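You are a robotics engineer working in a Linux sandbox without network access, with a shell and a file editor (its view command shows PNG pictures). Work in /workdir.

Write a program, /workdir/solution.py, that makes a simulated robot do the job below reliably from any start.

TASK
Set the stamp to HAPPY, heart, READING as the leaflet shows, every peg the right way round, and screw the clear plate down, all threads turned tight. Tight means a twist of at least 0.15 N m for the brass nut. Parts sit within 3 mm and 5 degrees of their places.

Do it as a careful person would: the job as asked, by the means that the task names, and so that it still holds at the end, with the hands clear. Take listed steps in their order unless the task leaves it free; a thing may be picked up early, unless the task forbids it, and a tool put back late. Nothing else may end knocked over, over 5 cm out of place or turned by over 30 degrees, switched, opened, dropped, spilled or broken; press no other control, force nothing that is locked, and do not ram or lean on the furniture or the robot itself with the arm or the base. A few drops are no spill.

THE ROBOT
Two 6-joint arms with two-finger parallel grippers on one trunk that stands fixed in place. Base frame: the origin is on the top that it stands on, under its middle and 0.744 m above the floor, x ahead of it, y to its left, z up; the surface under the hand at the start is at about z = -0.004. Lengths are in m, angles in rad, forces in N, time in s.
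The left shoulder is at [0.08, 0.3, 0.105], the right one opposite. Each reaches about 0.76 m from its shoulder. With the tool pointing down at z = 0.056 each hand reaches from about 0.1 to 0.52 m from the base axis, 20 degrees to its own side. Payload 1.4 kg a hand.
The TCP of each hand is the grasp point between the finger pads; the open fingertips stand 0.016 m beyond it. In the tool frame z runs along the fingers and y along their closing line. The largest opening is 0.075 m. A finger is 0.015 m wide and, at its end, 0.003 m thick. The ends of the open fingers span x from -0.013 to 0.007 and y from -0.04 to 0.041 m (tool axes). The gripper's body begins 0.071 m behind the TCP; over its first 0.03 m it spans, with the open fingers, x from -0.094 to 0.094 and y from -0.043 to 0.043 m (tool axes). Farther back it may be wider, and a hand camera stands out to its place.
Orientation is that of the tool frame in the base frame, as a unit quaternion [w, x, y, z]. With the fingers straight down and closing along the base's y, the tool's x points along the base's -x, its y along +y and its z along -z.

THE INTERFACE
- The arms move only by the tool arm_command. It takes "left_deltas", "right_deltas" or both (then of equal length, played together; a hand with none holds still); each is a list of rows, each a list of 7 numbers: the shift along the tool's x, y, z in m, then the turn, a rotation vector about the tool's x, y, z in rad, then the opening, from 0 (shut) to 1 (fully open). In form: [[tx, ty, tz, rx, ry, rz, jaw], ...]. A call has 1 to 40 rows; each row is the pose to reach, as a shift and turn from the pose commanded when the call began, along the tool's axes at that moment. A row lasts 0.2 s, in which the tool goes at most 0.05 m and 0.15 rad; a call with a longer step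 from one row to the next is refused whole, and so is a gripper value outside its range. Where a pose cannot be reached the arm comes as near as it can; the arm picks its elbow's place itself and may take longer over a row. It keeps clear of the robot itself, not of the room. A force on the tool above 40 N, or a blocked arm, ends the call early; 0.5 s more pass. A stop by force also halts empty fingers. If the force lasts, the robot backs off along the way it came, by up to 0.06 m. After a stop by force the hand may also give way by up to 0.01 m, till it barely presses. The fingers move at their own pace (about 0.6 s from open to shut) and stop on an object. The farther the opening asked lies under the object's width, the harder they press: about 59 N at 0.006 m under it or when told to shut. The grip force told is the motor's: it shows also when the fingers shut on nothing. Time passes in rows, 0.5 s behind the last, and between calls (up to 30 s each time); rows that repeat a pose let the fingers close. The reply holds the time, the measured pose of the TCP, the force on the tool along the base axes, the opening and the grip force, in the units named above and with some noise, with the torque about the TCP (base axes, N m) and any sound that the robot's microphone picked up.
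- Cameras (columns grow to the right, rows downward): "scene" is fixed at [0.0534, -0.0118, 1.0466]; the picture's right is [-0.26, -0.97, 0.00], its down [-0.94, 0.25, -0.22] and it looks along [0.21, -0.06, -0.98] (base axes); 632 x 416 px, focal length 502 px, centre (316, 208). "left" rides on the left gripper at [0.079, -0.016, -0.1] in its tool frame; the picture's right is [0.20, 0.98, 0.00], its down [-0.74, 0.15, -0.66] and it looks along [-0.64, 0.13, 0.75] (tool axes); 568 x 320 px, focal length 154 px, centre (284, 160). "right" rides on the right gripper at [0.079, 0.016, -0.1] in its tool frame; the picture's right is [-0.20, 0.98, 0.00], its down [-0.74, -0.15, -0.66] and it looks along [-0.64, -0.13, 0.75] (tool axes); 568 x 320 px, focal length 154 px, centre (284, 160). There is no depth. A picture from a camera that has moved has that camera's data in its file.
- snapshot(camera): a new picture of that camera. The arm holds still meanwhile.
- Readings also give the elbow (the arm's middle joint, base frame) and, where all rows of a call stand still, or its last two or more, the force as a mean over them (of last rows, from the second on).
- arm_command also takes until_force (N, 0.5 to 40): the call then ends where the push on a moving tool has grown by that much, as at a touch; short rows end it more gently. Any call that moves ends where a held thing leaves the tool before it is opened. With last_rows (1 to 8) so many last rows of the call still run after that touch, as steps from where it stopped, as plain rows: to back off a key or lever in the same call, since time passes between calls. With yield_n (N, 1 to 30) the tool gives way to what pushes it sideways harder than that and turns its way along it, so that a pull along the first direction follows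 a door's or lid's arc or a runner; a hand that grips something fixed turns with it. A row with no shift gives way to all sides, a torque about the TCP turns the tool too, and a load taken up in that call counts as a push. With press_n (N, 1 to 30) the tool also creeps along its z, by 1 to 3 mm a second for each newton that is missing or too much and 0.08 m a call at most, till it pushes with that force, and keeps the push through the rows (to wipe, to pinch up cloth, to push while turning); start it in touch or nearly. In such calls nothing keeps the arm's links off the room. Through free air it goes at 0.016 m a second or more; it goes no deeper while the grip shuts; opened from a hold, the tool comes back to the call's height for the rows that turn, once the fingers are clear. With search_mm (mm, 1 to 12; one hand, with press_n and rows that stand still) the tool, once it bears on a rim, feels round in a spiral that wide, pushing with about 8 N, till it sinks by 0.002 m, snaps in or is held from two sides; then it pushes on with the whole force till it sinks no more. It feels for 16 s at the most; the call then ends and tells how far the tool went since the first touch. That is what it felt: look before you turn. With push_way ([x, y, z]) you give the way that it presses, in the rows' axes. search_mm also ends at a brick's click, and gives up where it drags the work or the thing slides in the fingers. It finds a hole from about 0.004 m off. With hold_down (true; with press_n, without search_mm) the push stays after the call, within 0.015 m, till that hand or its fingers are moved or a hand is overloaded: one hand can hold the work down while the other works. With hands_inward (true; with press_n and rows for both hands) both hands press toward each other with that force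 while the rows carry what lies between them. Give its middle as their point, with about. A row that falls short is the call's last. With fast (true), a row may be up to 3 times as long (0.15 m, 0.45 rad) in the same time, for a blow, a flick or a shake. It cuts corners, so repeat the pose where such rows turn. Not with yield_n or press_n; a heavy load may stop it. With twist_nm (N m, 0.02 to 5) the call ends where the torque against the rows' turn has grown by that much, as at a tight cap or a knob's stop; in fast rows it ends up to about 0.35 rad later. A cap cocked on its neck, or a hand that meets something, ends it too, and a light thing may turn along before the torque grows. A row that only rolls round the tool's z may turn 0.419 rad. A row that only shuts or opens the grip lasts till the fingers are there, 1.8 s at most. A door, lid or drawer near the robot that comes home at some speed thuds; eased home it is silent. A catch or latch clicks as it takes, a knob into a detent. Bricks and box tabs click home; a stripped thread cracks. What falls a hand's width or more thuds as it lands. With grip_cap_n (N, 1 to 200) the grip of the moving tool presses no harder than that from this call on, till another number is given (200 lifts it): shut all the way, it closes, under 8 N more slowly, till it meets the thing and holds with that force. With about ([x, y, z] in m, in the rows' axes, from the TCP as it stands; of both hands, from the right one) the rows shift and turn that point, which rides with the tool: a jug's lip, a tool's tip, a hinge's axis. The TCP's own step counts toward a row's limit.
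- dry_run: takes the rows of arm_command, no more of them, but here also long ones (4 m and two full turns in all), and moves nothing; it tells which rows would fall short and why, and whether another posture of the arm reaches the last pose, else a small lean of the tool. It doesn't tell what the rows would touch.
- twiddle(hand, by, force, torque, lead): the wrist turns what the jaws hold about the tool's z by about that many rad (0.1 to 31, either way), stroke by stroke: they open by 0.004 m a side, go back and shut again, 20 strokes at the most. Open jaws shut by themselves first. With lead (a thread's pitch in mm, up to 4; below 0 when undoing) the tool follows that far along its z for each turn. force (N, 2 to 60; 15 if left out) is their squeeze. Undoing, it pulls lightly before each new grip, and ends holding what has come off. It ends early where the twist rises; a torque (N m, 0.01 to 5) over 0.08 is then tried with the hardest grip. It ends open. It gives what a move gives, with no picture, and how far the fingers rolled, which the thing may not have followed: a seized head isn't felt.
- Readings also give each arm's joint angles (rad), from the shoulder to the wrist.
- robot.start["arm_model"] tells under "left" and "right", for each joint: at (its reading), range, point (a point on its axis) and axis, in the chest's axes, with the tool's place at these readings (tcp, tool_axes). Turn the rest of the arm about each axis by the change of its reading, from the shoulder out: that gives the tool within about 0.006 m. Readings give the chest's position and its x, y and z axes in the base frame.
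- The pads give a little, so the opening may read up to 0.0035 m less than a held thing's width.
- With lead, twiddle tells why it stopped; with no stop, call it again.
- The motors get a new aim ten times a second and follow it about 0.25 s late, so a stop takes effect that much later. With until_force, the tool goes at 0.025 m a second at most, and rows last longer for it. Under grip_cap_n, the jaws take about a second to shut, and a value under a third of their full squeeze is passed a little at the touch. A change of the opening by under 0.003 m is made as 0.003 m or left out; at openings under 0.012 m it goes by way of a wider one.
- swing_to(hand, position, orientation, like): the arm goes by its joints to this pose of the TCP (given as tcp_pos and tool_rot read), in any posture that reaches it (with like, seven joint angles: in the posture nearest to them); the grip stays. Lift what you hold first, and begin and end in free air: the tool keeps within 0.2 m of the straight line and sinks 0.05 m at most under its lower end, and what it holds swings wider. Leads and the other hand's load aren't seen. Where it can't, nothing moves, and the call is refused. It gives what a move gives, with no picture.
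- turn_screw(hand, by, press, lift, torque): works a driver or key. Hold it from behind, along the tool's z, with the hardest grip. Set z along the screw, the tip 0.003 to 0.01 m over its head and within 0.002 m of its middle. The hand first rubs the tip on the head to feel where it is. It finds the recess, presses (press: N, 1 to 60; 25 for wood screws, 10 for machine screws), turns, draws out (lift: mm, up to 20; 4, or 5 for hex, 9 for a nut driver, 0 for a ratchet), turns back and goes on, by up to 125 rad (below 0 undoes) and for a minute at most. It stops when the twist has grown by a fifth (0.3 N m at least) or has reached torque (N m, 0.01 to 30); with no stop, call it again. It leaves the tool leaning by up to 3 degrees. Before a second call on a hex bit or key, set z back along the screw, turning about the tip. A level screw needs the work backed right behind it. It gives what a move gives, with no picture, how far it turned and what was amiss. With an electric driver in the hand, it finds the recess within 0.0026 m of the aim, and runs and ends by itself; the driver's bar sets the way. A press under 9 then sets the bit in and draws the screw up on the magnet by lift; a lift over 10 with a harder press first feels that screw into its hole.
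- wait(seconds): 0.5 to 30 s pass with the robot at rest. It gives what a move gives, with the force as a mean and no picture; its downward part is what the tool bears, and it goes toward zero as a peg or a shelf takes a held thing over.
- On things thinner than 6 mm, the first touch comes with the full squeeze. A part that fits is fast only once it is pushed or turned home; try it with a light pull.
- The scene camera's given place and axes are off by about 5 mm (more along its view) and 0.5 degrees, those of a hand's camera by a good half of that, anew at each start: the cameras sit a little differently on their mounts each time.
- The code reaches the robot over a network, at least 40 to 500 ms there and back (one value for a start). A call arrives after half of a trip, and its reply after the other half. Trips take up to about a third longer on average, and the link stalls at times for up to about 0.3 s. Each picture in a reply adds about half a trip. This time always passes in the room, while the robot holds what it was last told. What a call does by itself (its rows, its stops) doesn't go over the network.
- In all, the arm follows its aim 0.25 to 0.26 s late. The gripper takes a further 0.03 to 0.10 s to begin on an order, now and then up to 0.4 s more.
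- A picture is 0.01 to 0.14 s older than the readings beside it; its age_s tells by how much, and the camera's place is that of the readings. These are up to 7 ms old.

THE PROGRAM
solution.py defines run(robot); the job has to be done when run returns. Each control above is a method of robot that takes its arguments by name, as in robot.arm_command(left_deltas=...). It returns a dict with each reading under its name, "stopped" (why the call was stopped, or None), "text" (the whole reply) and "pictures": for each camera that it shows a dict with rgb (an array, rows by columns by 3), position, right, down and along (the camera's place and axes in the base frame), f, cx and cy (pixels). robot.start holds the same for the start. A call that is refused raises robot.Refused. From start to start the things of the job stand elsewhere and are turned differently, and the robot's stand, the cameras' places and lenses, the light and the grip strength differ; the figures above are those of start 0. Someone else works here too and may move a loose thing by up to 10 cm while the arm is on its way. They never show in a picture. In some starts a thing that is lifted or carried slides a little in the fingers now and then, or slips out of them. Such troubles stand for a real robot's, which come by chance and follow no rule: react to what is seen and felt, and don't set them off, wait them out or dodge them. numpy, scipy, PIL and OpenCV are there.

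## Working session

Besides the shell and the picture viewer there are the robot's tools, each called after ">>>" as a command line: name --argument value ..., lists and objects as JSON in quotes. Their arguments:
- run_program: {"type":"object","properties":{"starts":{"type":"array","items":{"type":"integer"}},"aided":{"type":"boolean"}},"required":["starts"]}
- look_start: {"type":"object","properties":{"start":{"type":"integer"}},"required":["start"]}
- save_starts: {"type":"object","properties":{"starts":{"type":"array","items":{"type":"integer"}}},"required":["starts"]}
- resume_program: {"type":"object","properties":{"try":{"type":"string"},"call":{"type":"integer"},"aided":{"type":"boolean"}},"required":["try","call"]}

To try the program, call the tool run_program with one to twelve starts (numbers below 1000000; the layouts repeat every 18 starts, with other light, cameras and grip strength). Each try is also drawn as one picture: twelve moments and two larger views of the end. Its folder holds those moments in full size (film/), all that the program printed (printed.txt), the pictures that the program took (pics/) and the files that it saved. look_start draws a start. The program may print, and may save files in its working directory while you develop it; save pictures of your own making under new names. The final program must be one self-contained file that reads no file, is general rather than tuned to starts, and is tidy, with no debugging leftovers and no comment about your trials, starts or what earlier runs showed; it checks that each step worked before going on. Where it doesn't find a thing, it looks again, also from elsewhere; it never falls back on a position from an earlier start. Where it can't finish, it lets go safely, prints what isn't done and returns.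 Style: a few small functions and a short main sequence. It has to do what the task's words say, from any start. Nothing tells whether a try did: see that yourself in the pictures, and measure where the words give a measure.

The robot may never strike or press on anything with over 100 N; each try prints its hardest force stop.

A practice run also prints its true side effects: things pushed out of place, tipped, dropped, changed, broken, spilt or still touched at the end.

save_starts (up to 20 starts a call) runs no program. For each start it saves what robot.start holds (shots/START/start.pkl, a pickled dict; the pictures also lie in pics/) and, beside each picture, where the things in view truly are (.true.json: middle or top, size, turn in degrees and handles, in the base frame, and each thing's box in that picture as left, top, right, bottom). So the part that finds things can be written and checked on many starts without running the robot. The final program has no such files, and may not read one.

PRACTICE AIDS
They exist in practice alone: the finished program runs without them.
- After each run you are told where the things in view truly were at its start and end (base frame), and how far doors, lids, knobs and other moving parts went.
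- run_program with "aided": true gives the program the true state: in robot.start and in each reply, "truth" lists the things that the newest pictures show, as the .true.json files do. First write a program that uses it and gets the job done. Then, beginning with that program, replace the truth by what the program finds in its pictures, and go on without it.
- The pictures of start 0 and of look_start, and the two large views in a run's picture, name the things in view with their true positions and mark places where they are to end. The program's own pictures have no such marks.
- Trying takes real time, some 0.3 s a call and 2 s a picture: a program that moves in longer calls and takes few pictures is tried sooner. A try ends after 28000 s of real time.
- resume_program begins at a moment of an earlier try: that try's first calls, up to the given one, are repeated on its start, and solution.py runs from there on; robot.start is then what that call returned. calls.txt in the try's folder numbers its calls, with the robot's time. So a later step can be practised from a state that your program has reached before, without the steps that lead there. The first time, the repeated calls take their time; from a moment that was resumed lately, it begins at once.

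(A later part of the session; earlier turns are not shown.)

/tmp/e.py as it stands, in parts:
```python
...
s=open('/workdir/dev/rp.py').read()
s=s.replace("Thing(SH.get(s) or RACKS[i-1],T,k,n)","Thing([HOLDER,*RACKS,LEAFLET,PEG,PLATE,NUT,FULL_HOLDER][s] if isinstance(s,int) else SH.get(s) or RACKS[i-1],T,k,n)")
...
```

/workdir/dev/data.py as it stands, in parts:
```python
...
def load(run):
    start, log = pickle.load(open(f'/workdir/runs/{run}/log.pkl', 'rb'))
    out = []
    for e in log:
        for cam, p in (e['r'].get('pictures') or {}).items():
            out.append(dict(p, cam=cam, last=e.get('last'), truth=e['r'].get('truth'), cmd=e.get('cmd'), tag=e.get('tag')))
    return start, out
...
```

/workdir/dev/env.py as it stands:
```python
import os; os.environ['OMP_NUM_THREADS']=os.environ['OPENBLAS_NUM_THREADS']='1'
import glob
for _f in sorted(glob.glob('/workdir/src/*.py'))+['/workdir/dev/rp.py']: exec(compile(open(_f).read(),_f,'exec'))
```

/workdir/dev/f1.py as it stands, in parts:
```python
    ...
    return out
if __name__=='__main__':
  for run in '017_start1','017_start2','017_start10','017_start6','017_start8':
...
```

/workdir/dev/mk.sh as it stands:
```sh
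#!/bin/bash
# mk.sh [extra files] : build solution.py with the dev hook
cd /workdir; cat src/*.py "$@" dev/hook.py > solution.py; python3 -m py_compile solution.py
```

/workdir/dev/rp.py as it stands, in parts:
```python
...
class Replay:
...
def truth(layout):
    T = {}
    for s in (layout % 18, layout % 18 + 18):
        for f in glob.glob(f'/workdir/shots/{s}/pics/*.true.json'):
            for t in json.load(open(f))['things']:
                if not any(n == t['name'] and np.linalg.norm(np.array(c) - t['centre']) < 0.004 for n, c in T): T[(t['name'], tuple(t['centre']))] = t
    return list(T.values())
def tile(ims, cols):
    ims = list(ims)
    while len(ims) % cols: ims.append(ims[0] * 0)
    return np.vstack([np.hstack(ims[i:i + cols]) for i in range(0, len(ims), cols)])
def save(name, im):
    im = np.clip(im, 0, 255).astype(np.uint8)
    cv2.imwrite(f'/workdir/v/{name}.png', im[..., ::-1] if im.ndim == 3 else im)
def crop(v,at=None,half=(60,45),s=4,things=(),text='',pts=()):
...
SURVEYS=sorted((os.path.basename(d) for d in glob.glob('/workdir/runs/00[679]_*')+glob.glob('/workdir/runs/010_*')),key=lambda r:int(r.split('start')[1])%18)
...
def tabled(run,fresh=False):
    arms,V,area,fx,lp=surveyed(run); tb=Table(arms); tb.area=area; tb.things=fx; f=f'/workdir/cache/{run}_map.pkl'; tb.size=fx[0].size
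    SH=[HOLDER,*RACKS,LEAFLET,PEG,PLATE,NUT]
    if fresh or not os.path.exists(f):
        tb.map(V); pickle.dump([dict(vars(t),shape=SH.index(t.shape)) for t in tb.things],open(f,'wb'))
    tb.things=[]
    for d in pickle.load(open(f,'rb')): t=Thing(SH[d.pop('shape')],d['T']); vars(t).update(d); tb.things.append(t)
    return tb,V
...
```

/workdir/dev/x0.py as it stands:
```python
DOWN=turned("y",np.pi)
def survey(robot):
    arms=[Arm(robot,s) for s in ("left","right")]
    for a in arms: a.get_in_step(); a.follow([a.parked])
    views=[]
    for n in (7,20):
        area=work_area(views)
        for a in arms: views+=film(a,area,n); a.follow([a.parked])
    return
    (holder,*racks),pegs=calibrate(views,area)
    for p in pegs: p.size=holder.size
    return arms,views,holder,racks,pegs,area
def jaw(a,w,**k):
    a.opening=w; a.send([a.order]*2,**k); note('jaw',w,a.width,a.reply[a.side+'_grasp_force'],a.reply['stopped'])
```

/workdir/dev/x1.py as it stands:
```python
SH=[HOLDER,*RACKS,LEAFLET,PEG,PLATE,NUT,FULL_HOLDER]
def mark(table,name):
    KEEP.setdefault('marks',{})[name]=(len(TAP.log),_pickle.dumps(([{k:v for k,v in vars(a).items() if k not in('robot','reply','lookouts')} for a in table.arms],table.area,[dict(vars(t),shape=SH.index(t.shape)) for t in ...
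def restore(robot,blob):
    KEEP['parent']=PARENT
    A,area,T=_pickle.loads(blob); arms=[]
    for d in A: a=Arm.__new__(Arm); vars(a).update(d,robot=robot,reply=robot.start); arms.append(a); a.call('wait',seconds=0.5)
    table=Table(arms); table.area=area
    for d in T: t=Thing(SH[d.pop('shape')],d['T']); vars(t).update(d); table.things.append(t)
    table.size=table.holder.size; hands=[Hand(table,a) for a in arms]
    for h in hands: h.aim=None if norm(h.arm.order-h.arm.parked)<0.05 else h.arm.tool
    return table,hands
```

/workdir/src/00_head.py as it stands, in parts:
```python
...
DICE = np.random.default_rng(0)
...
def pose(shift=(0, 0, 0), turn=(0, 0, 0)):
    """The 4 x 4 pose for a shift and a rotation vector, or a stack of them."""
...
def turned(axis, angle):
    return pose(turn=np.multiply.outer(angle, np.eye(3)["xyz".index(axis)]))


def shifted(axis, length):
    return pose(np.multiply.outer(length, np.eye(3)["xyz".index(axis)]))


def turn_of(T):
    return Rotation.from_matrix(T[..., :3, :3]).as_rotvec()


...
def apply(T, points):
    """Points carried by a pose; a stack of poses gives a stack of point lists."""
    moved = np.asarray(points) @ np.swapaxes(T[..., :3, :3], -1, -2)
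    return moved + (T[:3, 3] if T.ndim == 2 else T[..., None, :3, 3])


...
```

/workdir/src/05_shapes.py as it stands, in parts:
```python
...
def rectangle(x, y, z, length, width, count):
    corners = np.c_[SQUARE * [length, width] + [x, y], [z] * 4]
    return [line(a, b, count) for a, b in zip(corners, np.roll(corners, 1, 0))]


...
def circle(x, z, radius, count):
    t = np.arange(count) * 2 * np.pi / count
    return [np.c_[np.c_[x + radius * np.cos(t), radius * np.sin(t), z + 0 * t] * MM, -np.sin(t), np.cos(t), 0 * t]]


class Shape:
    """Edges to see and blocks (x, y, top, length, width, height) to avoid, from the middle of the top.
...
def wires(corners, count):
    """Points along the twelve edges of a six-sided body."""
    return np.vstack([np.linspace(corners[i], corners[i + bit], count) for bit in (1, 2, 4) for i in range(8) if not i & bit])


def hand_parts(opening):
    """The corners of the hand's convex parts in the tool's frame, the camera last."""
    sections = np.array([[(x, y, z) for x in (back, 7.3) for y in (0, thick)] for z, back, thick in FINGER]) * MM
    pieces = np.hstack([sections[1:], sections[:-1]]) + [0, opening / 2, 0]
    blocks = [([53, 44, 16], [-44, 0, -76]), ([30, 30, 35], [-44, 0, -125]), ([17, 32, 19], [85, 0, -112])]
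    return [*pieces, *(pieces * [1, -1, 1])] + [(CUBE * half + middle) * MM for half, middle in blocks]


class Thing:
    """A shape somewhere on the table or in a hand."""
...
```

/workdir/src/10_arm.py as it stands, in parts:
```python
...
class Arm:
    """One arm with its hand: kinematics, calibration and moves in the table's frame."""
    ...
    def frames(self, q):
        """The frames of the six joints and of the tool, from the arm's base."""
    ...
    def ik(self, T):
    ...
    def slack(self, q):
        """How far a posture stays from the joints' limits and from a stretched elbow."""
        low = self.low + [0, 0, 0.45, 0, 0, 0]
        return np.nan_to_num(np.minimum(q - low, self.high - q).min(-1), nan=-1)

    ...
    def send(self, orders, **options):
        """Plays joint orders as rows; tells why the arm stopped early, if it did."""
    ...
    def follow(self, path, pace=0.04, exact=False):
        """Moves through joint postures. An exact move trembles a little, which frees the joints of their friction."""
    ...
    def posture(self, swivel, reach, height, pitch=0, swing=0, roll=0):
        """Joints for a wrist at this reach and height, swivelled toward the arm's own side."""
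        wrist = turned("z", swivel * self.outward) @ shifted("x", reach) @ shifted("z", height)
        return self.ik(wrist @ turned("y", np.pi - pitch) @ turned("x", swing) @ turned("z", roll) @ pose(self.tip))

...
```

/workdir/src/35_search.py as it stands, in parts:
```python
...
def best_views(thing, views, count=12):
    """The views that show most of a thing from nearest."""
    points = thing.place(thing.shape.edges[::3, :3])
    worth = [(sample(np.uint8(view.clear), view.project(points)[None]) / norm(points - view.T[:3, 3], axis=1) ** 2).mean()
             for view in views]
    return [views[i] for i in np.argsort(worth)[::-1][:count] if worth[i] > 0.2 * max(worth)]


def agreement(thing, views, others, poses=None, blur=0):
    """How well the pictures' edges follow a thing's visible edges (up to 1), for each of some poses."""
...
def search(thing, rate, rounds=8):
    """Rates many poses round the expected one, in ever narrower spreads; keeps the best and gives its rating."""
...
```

View /workdir/v/a.png

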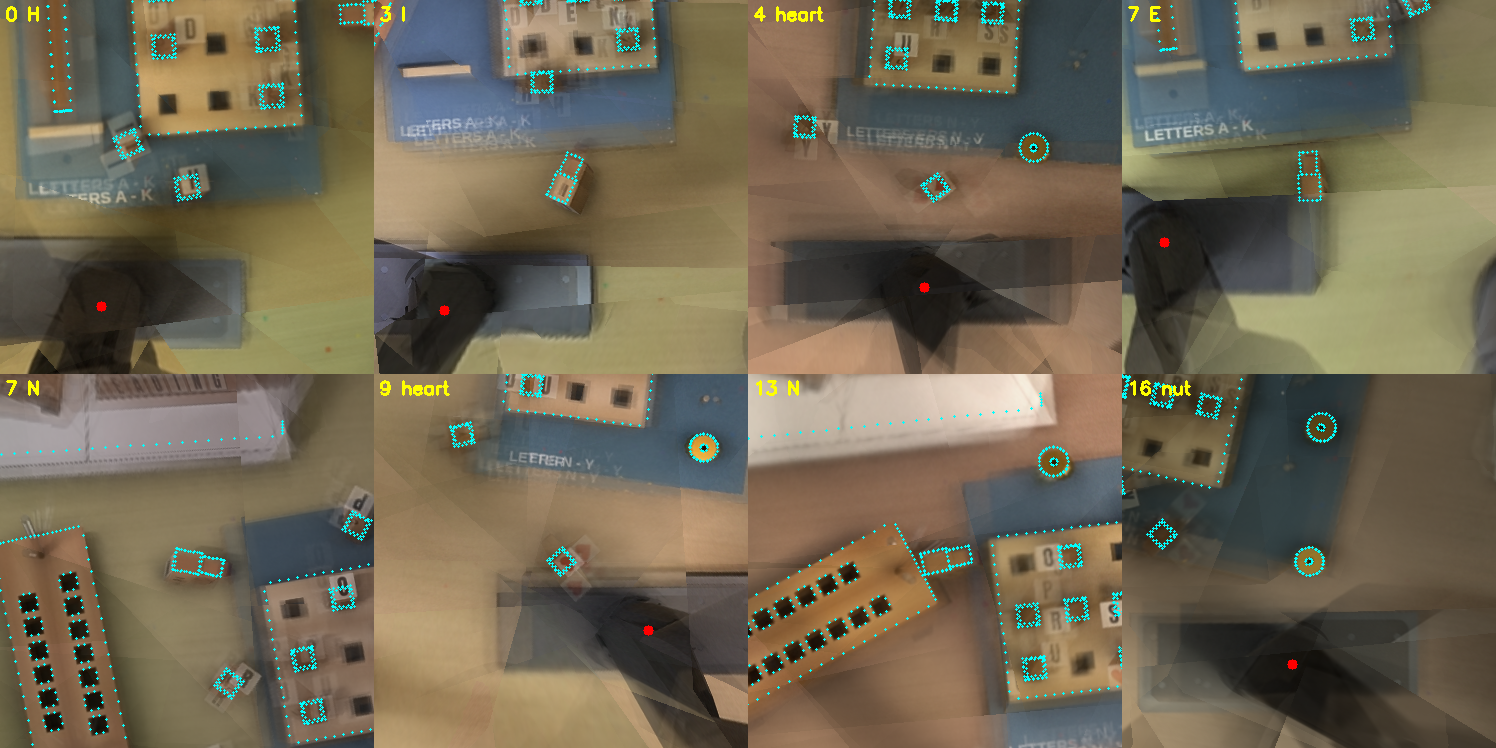

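```bash
cd /workdir; grep -l dry_run dev/*.py runs/*/solution.py; grep -h -B12 -A8 dry_run dev/x0.py dev/x2.py dev/e2.py 2>/dev/null | cut -c1-220 | head -60; python3 - <<'E'
import pickle,glob
for f in sorted(glob.glob('/workdir/runs/*/log.pkl')):
    L=[x for x in pickle.load(open(f,'rb'))[1] if x[0]=='dry_run']
    if L:
        print(f,len(L)); seen=set()
        for n,k,r in L:
            t=r if isinstance(r,str) else r['text']
            key=''.join(c for c in t if c.isalpha())
            if key not in seen and len(seen)<5: seen.add(key); print('  ',r)
        break
E
```

```text
dev/d2.py
dev/e1.py
dev/f1.py
dev/rp.py
runs/013_start12/solution.py
/workdir/runs/013_start12/log.pkl 8
   {'stopped': None, 'text': "left hand would fall short: row 2, 3, 4, 5, 6 (row 2: the arm would meet the robot's body; short by 0.01 m and 0.0 rad; no clear posture reaches the last pose from here)", 'left hand would fall short': "row 2, 3, 4, 5, 6 (row 2: the arm would meet the robot's body; short by 0.01 m and 0.0 rad; no clear posture reaches the last pose from here)", 'pictures': {}}
   {'stopped': None, 'text': "left hand would fall short: row 5, 6 (row 5: the arm would meet the robot's body; short by 0.004 m and 0.0 rad; no clear posture reaches the last pose from here; it does with the tool turned by [-0.367, 0.384, 0.0] rad about the base axes)", 'left hand would fall short': "row 5, 6 (row 5: the arm would meet the robot's body; short by 0.004 m and 0.0 rad; no clear posture reaches the last pose from here; it does with the tool turned by [-0.367, 0.384, 0.0] rad about the base axes)", 'pictures': {}}
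   {'stopped': None, 'text': 'left hand would fall short: row 1, 2, 3, 4, 5, 6 (row 1: joint 6 at its end (1 is at the shoulder); short by 0.192 m and 1.536 rad; no clear posture reaches the last pose from here; it does with the tool turned by [0.192, 0.175, 0.0] rad about the base axes)', 'left hand would fall short': 'row 1, 2, 3, 4, 5, 6 (row 1: joint 6 at its end (1 is at the shoulder); short by 0.192 m and 1.536 rad; no clear posture reaches the last pose from here; it does with the tool turned by [0.192, 0.175, 0.0] rad about the base axes)', 'pictures': {}}
```

```bash
cd /workdir/dev && cat > f4.py <<'E'
from env import *
ims=[]
for L in 4,9,7:
    tb,V=tabled(SURVEYS[L]); a=tb.arms[0 if L==7 else 1]; b=np.r_[a.base[:2,3],0]
    sh=Shape('x',rectangle(0,0,20,72,200,10)+rectangle(0,0,3,84,230,10)+circle(0,20,40,24)+circle(0,70,40,24),[(0,0,0,1,1,1)]); t=Thing(sh,pose(b))
    for v in best_views(t,V,3): ims.append(crop(v,b+[0.02,0,0.03],(100,70),2.5,[t]))
save('a',tile(ims,3))
E
python3 f4.py
```

```text
(no output)
```

View /workdir/v/a.png

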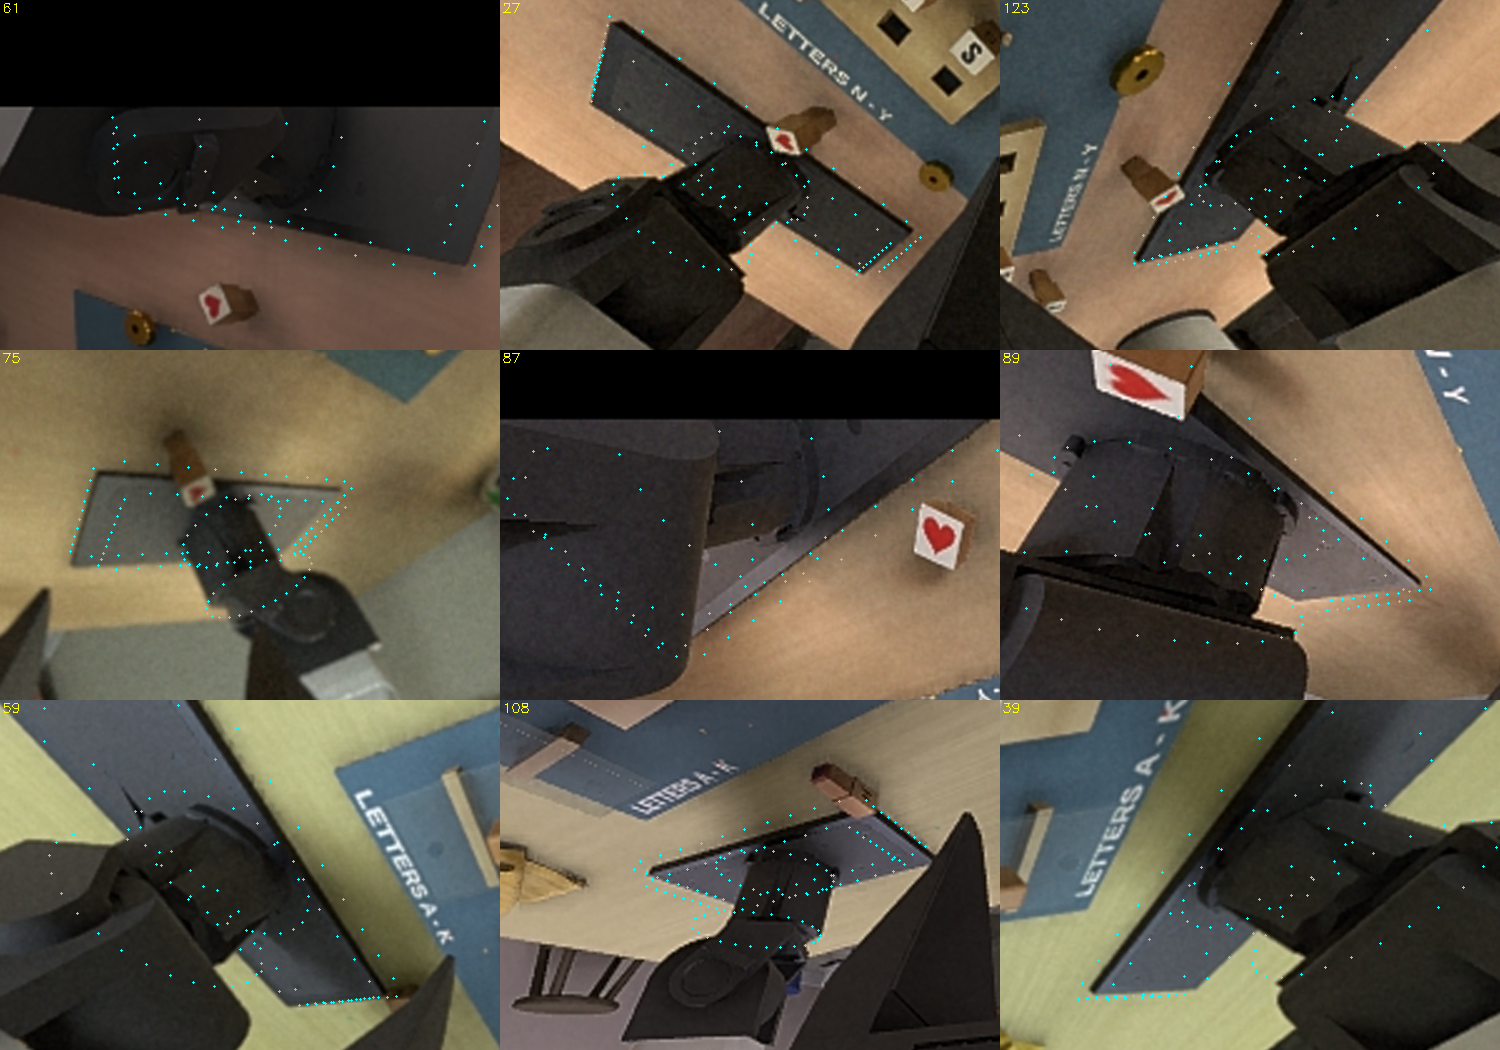

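```bash
cd /workdir && cat > dev/x4.py <<'E'
def run(robot):
    import re
    arms=[Arm(robot,s) for s in ('left','right')]; out=KEEP['edge']=[]
    for a in arms: a.opening=0.03; a.follow([a.parked])
    a=arms[0]; a.follow([a.posture(-0.5,0.33,0.2)])
    def rows(Q):
        D=inv(a.frames(a.order)[-1])@a.frames(np.array(Q))[-1]
        return np.c_[D[:,:3,3],turn_of(D),[0.4]*len(D)].tolist()
    good=None
    while len(out)<330:
        kind=0 if len(out)<220 else 1 if len(out)<290 else 2
        c=arms[kind].base[:2,3] if kind<2 else np.zeros(2)
        az=DICE.uniform(-1.7,1.7); u=np.array([np.cos(az),np.sin(az),0])
        T=pose([*c,DICE.choice([0.012,0.04,0.04,0.08])])@turned('z',DICE.uniform(-3.2,3.2))@turned('y',np.pi+DICE.uniform(-1.05,1.05))
        Q=a.ik(inv(a.base)@pose(np.linspace(0.24,0.05,36)[:,None]*u)@T); ok=np.minimum.accumulate(a.slack(Q))>0.03; Q=Q[ok]
        if len(Q)<22: continue
        R=rows([*np.linspace(a.order,Q[0],5)[1:-1],*Q])
        if norm(np.array(R)[:,3:6],axis=1).max()>2.9: continue
        try: t=robot.dry_run(left_deltas=R)['text']
        except robot.Refused as e: t='REF '+str(e)
        out.append((kind,Q,t))
        m=re.search(r'\(row (\d+): the arm would meet',t)
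        if m and kind==0 and T[2,3]>0.07 and 12<int(m[1])<len(Q)-3: good=Q[:int(m[1])+1]
    Q=a.ik(shifted('z',0.03)@a.frames(good)[-1]); a.follow([Q[0]]); print(a.send(list(Q[1:]))); print(a.reply['text'],a.reply.keys(),a.order-a.motors)
    print(a.send([a.order]*2),a.order-a.motors)
E
dev/mk.sh dev/x1.py dev/x4.py
```

```text
(no output)
```

>>> run_program --starts '[1]'

```text
start 1: the program ran to its end; ended at 37 s after 338 calls; force stops 0; side effects: none; picture: runs/028_start1/film.png
truly, at the start (base frame, m): stamp holder middle [0.286, 0.042, 0.025], turned 180.0 degrees; letter a peg middle [0.347, 0.283, 0.02], turned -89.0 degrees; letter a peg middle [0.348, 0.244, 0.02], turned -89.0 degrees; letter d peg middle [0.304, 0.282, 0.02], turned -89.0 degrees; letter e peg middle [0.336, 0.145, 0.002], turned 113.0 degrees; letter g peg middle [0.306, 0.204, 0.02], turned -89.0 degrees; letter h peg middle [0.261, 0.281, 0.02], turned -89.0 degrees; letter i peg middle [0.181, 0.207, 0.014], turned -88.0 degrees; letter n peg middle [0.385, -0.131, 0.014], turned -76.0 degrees; letter p peg middle [0.381, -0.298, 0.02], turned -77.0 degrees; letter p peg middle [0.318, -0.178, 0.02], turned -88.0 degrees; letter r peg middle [0.319, -0.217, 0.02], turned -88.0 degrees; letter y peg middle [0.24, -0.255, 0.02], turned -125.0 degrees; heart peg middle [0.224, -0.212, 0.02], turned 25.0 degrees; press plate middle [0.418, 0.31, 0.014], turned -95.0 degrees; brass nut middle [0.238, -0.352, 0.006], turned -119.0 degrees
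truly, at the end (base frame, m): stamp holder middle [0.286, 0.042, 0.025], turned 180.0 degrees; letter a peg middle [0.347, 0.283, 0.02], turned -89.0 degrees; letter a peg middle [0.348, 0.244, 0.02], turned -89.0 degrees; letter d peg middle [0.304, 0.282, 0.02], turned -89.0 degrees; letter e peg middle [0.336, 0.145, 0.002], turned 113.0 degrees; letter g peg middle [0.306, 0.204, 0.02], turned -89.0 degrees; letter h peg middle [0.261, 0.281, 0.02], turned -89.0 degrees; letter i peg middle [0.181, 0.207, 0.014], turned -88.0 degrees; letter n peg middle [0.385, -0.131, 0.014], turned -76.0 degrees; letter p peg middle [0.381, -0.298, 0.02], turned -77.0 degrees; letter p peg middle [0.318, -0.178, 0.02], turned -88.0 degrees; letter r peg middle [0.319, -0.217, 0.02], turned -88.0 degrees; letter y peg middle [0.24, -0.255, 0.02], turned -125.0 degrees; heart peg middle [0.224, -0.212, 0.02], turned 25.0 degrees; press plate middle [0.418, 0.31, 0.014], turned -95.0 degrees; brass nut middle [0.238, -0.352, 0.006], turned -119.0 degrees
None
clock: 36.3
left_tcp_pos: [0.1418, 0.3733, 0.1113]
left_tool_rot: [0.038, -0.133, 0.99, 0.01]
left_force: [1.6, 2.7, 0.8]
left_ft_torque: [0.02, 0.0, -0.02]
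left_grip_width: 0.0304
left_grasp_force: 0.1
left_joint angles: [-0.621, -0.555, 0.0, 2.267, 1.353, 1.552, -0.353]
left_elbow: [-0.0368, 0.2308, 0.3291]
right_tcp_pos: [0.2237, -0.5033, 0.1335]
right_tool_rot: [0.061, 0.432, 0.899, -0.03]
right_force: [2.2, -0.6, 0.3]
right_ft_torque: [0.01, 0.0, 0.0]
right_grip_width: 0.0304
right_grasp_force: 0.0
right_joint angles: [-0.892, 0.0, 0.0, 1.777, 1.227, 1.573, 0.003]
right_elbow: [0.073, -0.316, 0.369]
left joints allow a turn about the tool's z of: [1.571, -0.175]
chest position: [-0.0002, 0.0001, 0.105]
chest axes: [[1.0, 0.0, 0.0], [0.0, 1.0, 0.0], [0.0, 0.0, 1.0]] dict_keys(['stopped', 'text', 'clock', 'left_tcp_pos', 'left_tool_rot', 'left_force', 'left_ft_torque', 'left_grip_width', 'left_grasp_force', 'left_joint angles', 'left_elbow', 'right_tcp_pos', 'right_tool_rot', 'right_force', 'right_ft_torque', 'right_grip_width', 'right_grasp_force', 'right_joint angles', 'right_elbow', "left joints allow a turn about the tool's z of", 'chest position', 'chest axes', 'pictures']) [-0.0032 -0.0111  0.011   0.0125  0.0055 -0.0039]
None [-0.0044 -0.0105  0.0082  0.0121  0.0046 -0.0051]
```

```bash
cd /workdir/dev && cat > f5.py <<'E'
from env import *
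import re,collections
R=Replay('028_start1'); arms=[Arm(R,s) for s in ('left','right')]; a=arms[0]
P=np.vstack([wires(p,25) for p in hand_parts(0.03)]); part=np.repeat(np.arange(13),300); names=['f0','f1','f2','f3','f4']*2+['rail','motor','cam']
S=[]; why=collections.Counter()
for kind,Q,t in R.keep['edge']:
    m=re.search(r'\(row (\d+): ([^;]*)',t); why[kind,m[2][:40] if m else t[:30]]+=1
    if not m or 'meet' not in m[2] or int(m[1])<6: continue
    q=Q[int(m[1])-5]; T=a.base@a.frames(q)[-1]; c=np.r_[arms[kind].base[:2,3] if kind<2 else np.zeros(2),0]
    S.append((kind,q,T,apply(T,P)-c))
if __name__=='__main__':
  print(why)
  for kind in 0,1,2:
    rows=[]
    for k,q,T,X in S:
        if k!=kind: continue
        r=np.hypot(X[:,0],X[:,1])+(np.maximum(X[:,2]-0.14,0) if kind<2 else 0); i=r.argmin()
        d=norm(np.maximum(abs(X)-[0.036,0.1,0.02],0),axis=1); j=d.argmin()
        rows.append((round(r[i]*1000),names[part[i]],round(X[i,2]*1000),round(d[j]*1000)))
    print(kind,' '.join('%d:%s@%d/%d'%r for r in sorted(rows)))
E
python3 f5.py
```

```text
Counter({(0, "the arm would meet the robot's body"): 215, (1, "the arm would meet the robot's body"): 52, (2, "the arm would meet the robot's body"): 36, (1, 'the arm would meet the other arm'): 15, (2, 'every row is in reach'): 4, (0, 'joint 6 at its end (1 is at the shoulder'): 3, (1, 'every row is in reach'): 3, (0, 'every row is in reach'): 2})
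0 10:cam@135/42 16:cam@153/17 18:cam@111/54 18:cam@123/76 19:cam@84/33 21:cam@121/18 23:cam@69/34 24:cam@139/20 26:cam@98/52 28:cam@96/19 30:cam@116/17 30:cam@120/57 32:cam@83/45 33:cam@112/43 33:cam@118/44 34:f0@10/0 35:cam@147/6 36:cam@155/48 37:cam@108/58 37:cam@147/20 39:cam@159/16 40:cam@114/20 41:cam@145/9 43:cam@95/25 43:rail@56/7 44:cam@140/60 45:cam@154/61 45:rail@63/3 46:cam@140/19 47:rail@140/74 48:rail@140/73 50:cam@80/46 50:cam@83/32 50:cam@140/37 50:rail@140/43 51:cam@90/39 51:cam@140/91 51:rail@70/21 51:rail@141/43 52:cam@131/4 52:cam@132/85 52:rail@116/51 53:cam@34/16 53:cam@166/68 53:f0@33/11 53:rail@96/24 53:rail@136/56 53:rail@139/43 53:rail@140/56 53:rail@141/52 54:cam@138/78 54:rail@139/45 55:cam@138/101 55:cam@140/88 55:rail@85/4 55:rail@133/43 55:rail@140/45 55:rail@140/47 56:rail@73/25 56:rail@84/25 56:rail@130/44 56:rail@133/43 56:rail@139/42 56:rail@139/43 56:rail@139/49 56:rail@140/43 56:rail@140/50 57:cam@104/53 57:cam@142/40 57:cam@151/26 57:rail@103/42 57:rail@140/43 58:cam@118/64 58:cam@181/49 58:rail@92/14 58:rail@131/65 59:cam@64/33 59:cam@98/77 59:cam@118/64 59:cam@120/72 59:cam@132/79 59:cam@135/53 59:cam@140/0 59:rail@70/30 59:rail@102/30 59:rail@141/66 59:rail@142/62 60:cam@141/37 60:cam@153/76 60:cam@163/44 60:f0@71/43 60:rail@56/30 60:rail@82/17 60:rail@124/60 60:rail@126/69 60:rail@139/53 61:cam@31/0 61:f0@30/12 61:rail@122/58 61:rail@127/59 61:rail@135/42 61:rail@139/66 61:rail@141/55 62:rail@52/19 62:rail@56/13 62:rail@101/36 62:rail@131/78 62:rail@134/43 62:rail@140/48 63:cam@135/69 63:cam@176/67 63:rail@35/5 63:rail@83/41 63:rail@99/43 63:rail@101/49 63:rail@106/46 63:rail@113/50 63:rail@140/42 64:cam@138/0 64:cam@150/24 64:f0@34/27 64:rail@56/0 64:rail@90/14 64:rail@94/23 64:rail@109/26 65:cam@164/7 65:f0@34/32 65:rail@100/35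 65:rail@101/17 65:rail@103/17 65:rail@109/45 65:rail@118/60 65:rail@128/26 65:rail@128/67 66:f2@104/43 66:rail@101/28 66:rail@123/47 66:rail@132/41 67:rail@71/17 67:rail@96/16 67:rail@123/64 67:rail@134/51 68:rail@83/55 68:rail@108/39 69:rail@-15/16 69:rail@7/9 69:rail@84/30 69:rail@101/20 70:cam@140/0 70:f0@31/22 70:f0@32/35 71:cam@61/21 71:cam@140/0 71:cam@148/27 71:cam@163/23 71:rail@86/0 74:cam@196/64 75:rail@89/4 76:cam@141/45 76:f0@30/21 76:rail@96/19 76:rail@113/35 78:rail@51/10 79:rail@9/6 79:rail@95/7 80:rail@87/32 80:rail@122/11 81:f0@5/5 81:rail@81/9 81:rail@100/11 82:rail@11/5 83:rail@72/6 84:cam@170/29 86:cam@170/23 87:rail@-2/5 88:rail@68/19 88:rail@76/0 88:rail@87/6 89:rail@88/9 89:rail@96/10 90:rail@138/18 92:rail@83/20 92:rail@139/15 93:rail@21/0 94:rail@78/19 94:rail@130/23 97:rail@78/10 99:cam@157/5 99:rail@79/24 99:rail@97/18 99:rail@100/23 100:rail@88/20 106:rail@112/27 109:rail@70/25 114:f0@35/18 146:rail@108/63 153:rail@81/62 183:rail@82/83
1 33:f3@123/10 38:f2@140/43 38:f3@123/15 39:f3@109/15 41:f2@140/43 43:f2@140/43 44:rail@141/48 45:rail@142/38 50:f3@124/17 52:f3@130/12 52:f3@140/21 54:f2@139/48 56:rail@116/22 57:rail@132/13 58:f3@100/15 58:f3@140/17 58:rail@110/24 58:rail@136/41 59:rail@113/37 59:rail@118/30 62:f3@125/17 62:f3@140/48 66:f0@35/12 66:rail@118/27 73:f3@140/12 73:rail@76/1 76:f3@122/5 79:rail@111/27 82:rail@123/12 84:f3@114/5 86:cam@162/10 86:rail@128/17 87:f3@141/12 87:rail@94/23 87:rail@117/16 87:rail@131/27 93:rail@79/4 93:rail@106/23 97:rail@94/21 97:rail@134/23 101:rail@98/19 106:f3@140/13 108:rail@93/22 109:cam@47/19 109:f3@140/17 110:rail@56/28 115:cam@37/22 115:f0@31/18 163:rail@137/100 164:f0@74/82
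2 2:rail@182/42 6:rail@129/5 13:cam@154/4 14:rail@138/43 20:cam@76/27 20:cam@84/33 20:rail@100/20 24:f3@113/10 25:rail@115/39 26:cam@148/0 26:motor@143/19 28:f3@94/44 31:rail@95/25 33:rail@100/22 33:rail@101/18 34:cam@60/20 37:motor@122/14 37:rail@88/23 39:rail@102/18 44:rail@110/16 48:cam@24/0 49:rail@53/20 63:rail@134/65
```

```bash
cd /workdir/dev && cat > f4.py <<'E'
from env import *
for L in 4,9,7,3,16:
  tb,V=tabled(SURVEYS[L])
  for a in tb.arms:
    B=a.base@pose(a.errors[0,:3]); b=np.r_[B[:2,3],0]
    mk=lambda z,l,w:Thing(Shape('x',rectangle(0,0,z,l,w,14),[(0,0,200,70,70,175)]),pose(b))
    W=best_views(mk(10,76,216),V,10)
    r=max((agreement(mk(z,l,w),W,[])[0],z,l,w) for z in range(0,24,3) for l in range(70,88,3) for w in range(204,232,4))
    print(L,a.side,r,B[:3,3].round(3))
tb,V=tabled(SURVEYS[7]); t=[t for t in tb.things if t.name=='E'][0]
ims=[crop(v,t.middle,(40,30),4,[t]) for v in best_views(t,V,4)]
tb,V=tabled(SURVEYS[13]); t=[t for t in tb.things if t.name=='N'][0]
save('a',tile(ims+[crop(v,t.middle,(40,30),4,[t]) for v in best_views(t,V,4)],4))
print([x for x in truth(13) if ' n ' in x['name'] or 'holder' in x['name']],[x for x in truth(7) if ' e ' in x['name']])
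E
python3 f4.py
```

```text
4 left (np.float64(0.6694989356960137), 3, 85, 224) [0.052 0.296 0.109]
4 right (np.float64(0.5247600477853962), 6, 70, 216) [ 0.068 -0.297  0.103]
9 left (np.float64(0.5665355132741162), 3, 73, 228) [0.058 0.302 0.107]
9 right (np.float64(0.4328075951369194), 3, 70, 228) [ 0.061 -0.302  0.102]
7 left (np.float64(0.5137324225498066), 6, 73, 224) [0.058 0.303 0.109]
7 right (np.float64(0.37049923900676085), 15, 70, 212) [ 0.062 -0.303  0.111]
3 left (np.float64(0.5587214732373851), 6, 79, 208) [0.067 0.304 0.11 ]
3 right (np.float64(0.46487659034614165), 0, 82, 228) [ 0.053 -0.304  0.112]
16 left (np.float64(0.6302535015214478), 3, 70, 220) [0.062 0.298 0.1  ]
16 right (np.float64(0.644779107632259), 0, 73, 220) [ 0.058 -0.298  0.101]
[{'name': 'stamp holder', 'centre': [0.347, -0.036, 0.026], 'size': [0.2, 0.074, 0.062], 'yaw': -62.0, 'tilt': 0, 'foot_top_z': [-0.005, 0.057], 'box': [299, 188, 384, 277]}, {'name': 'letter n peg', 'centre': [0.395, -0.151, 0.003], 'size': [0.017, 0.017, 0.041], 'yaw': -71.0, 'tilt': 90, 'foot_top_z': [-0.005, 0.012], 'box': [367, 192, 386, 205]}] [{'name': 'letter e peg', 'centre': [0.332, 0.075, 0.001], 'size': [0.017, 0.017, 0.041], 'yaw': -81.0, 'tilt': 90, 'foot_top_z': [-0.008, 0.009], 'box': [245, 249, 261, 269]}]
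```

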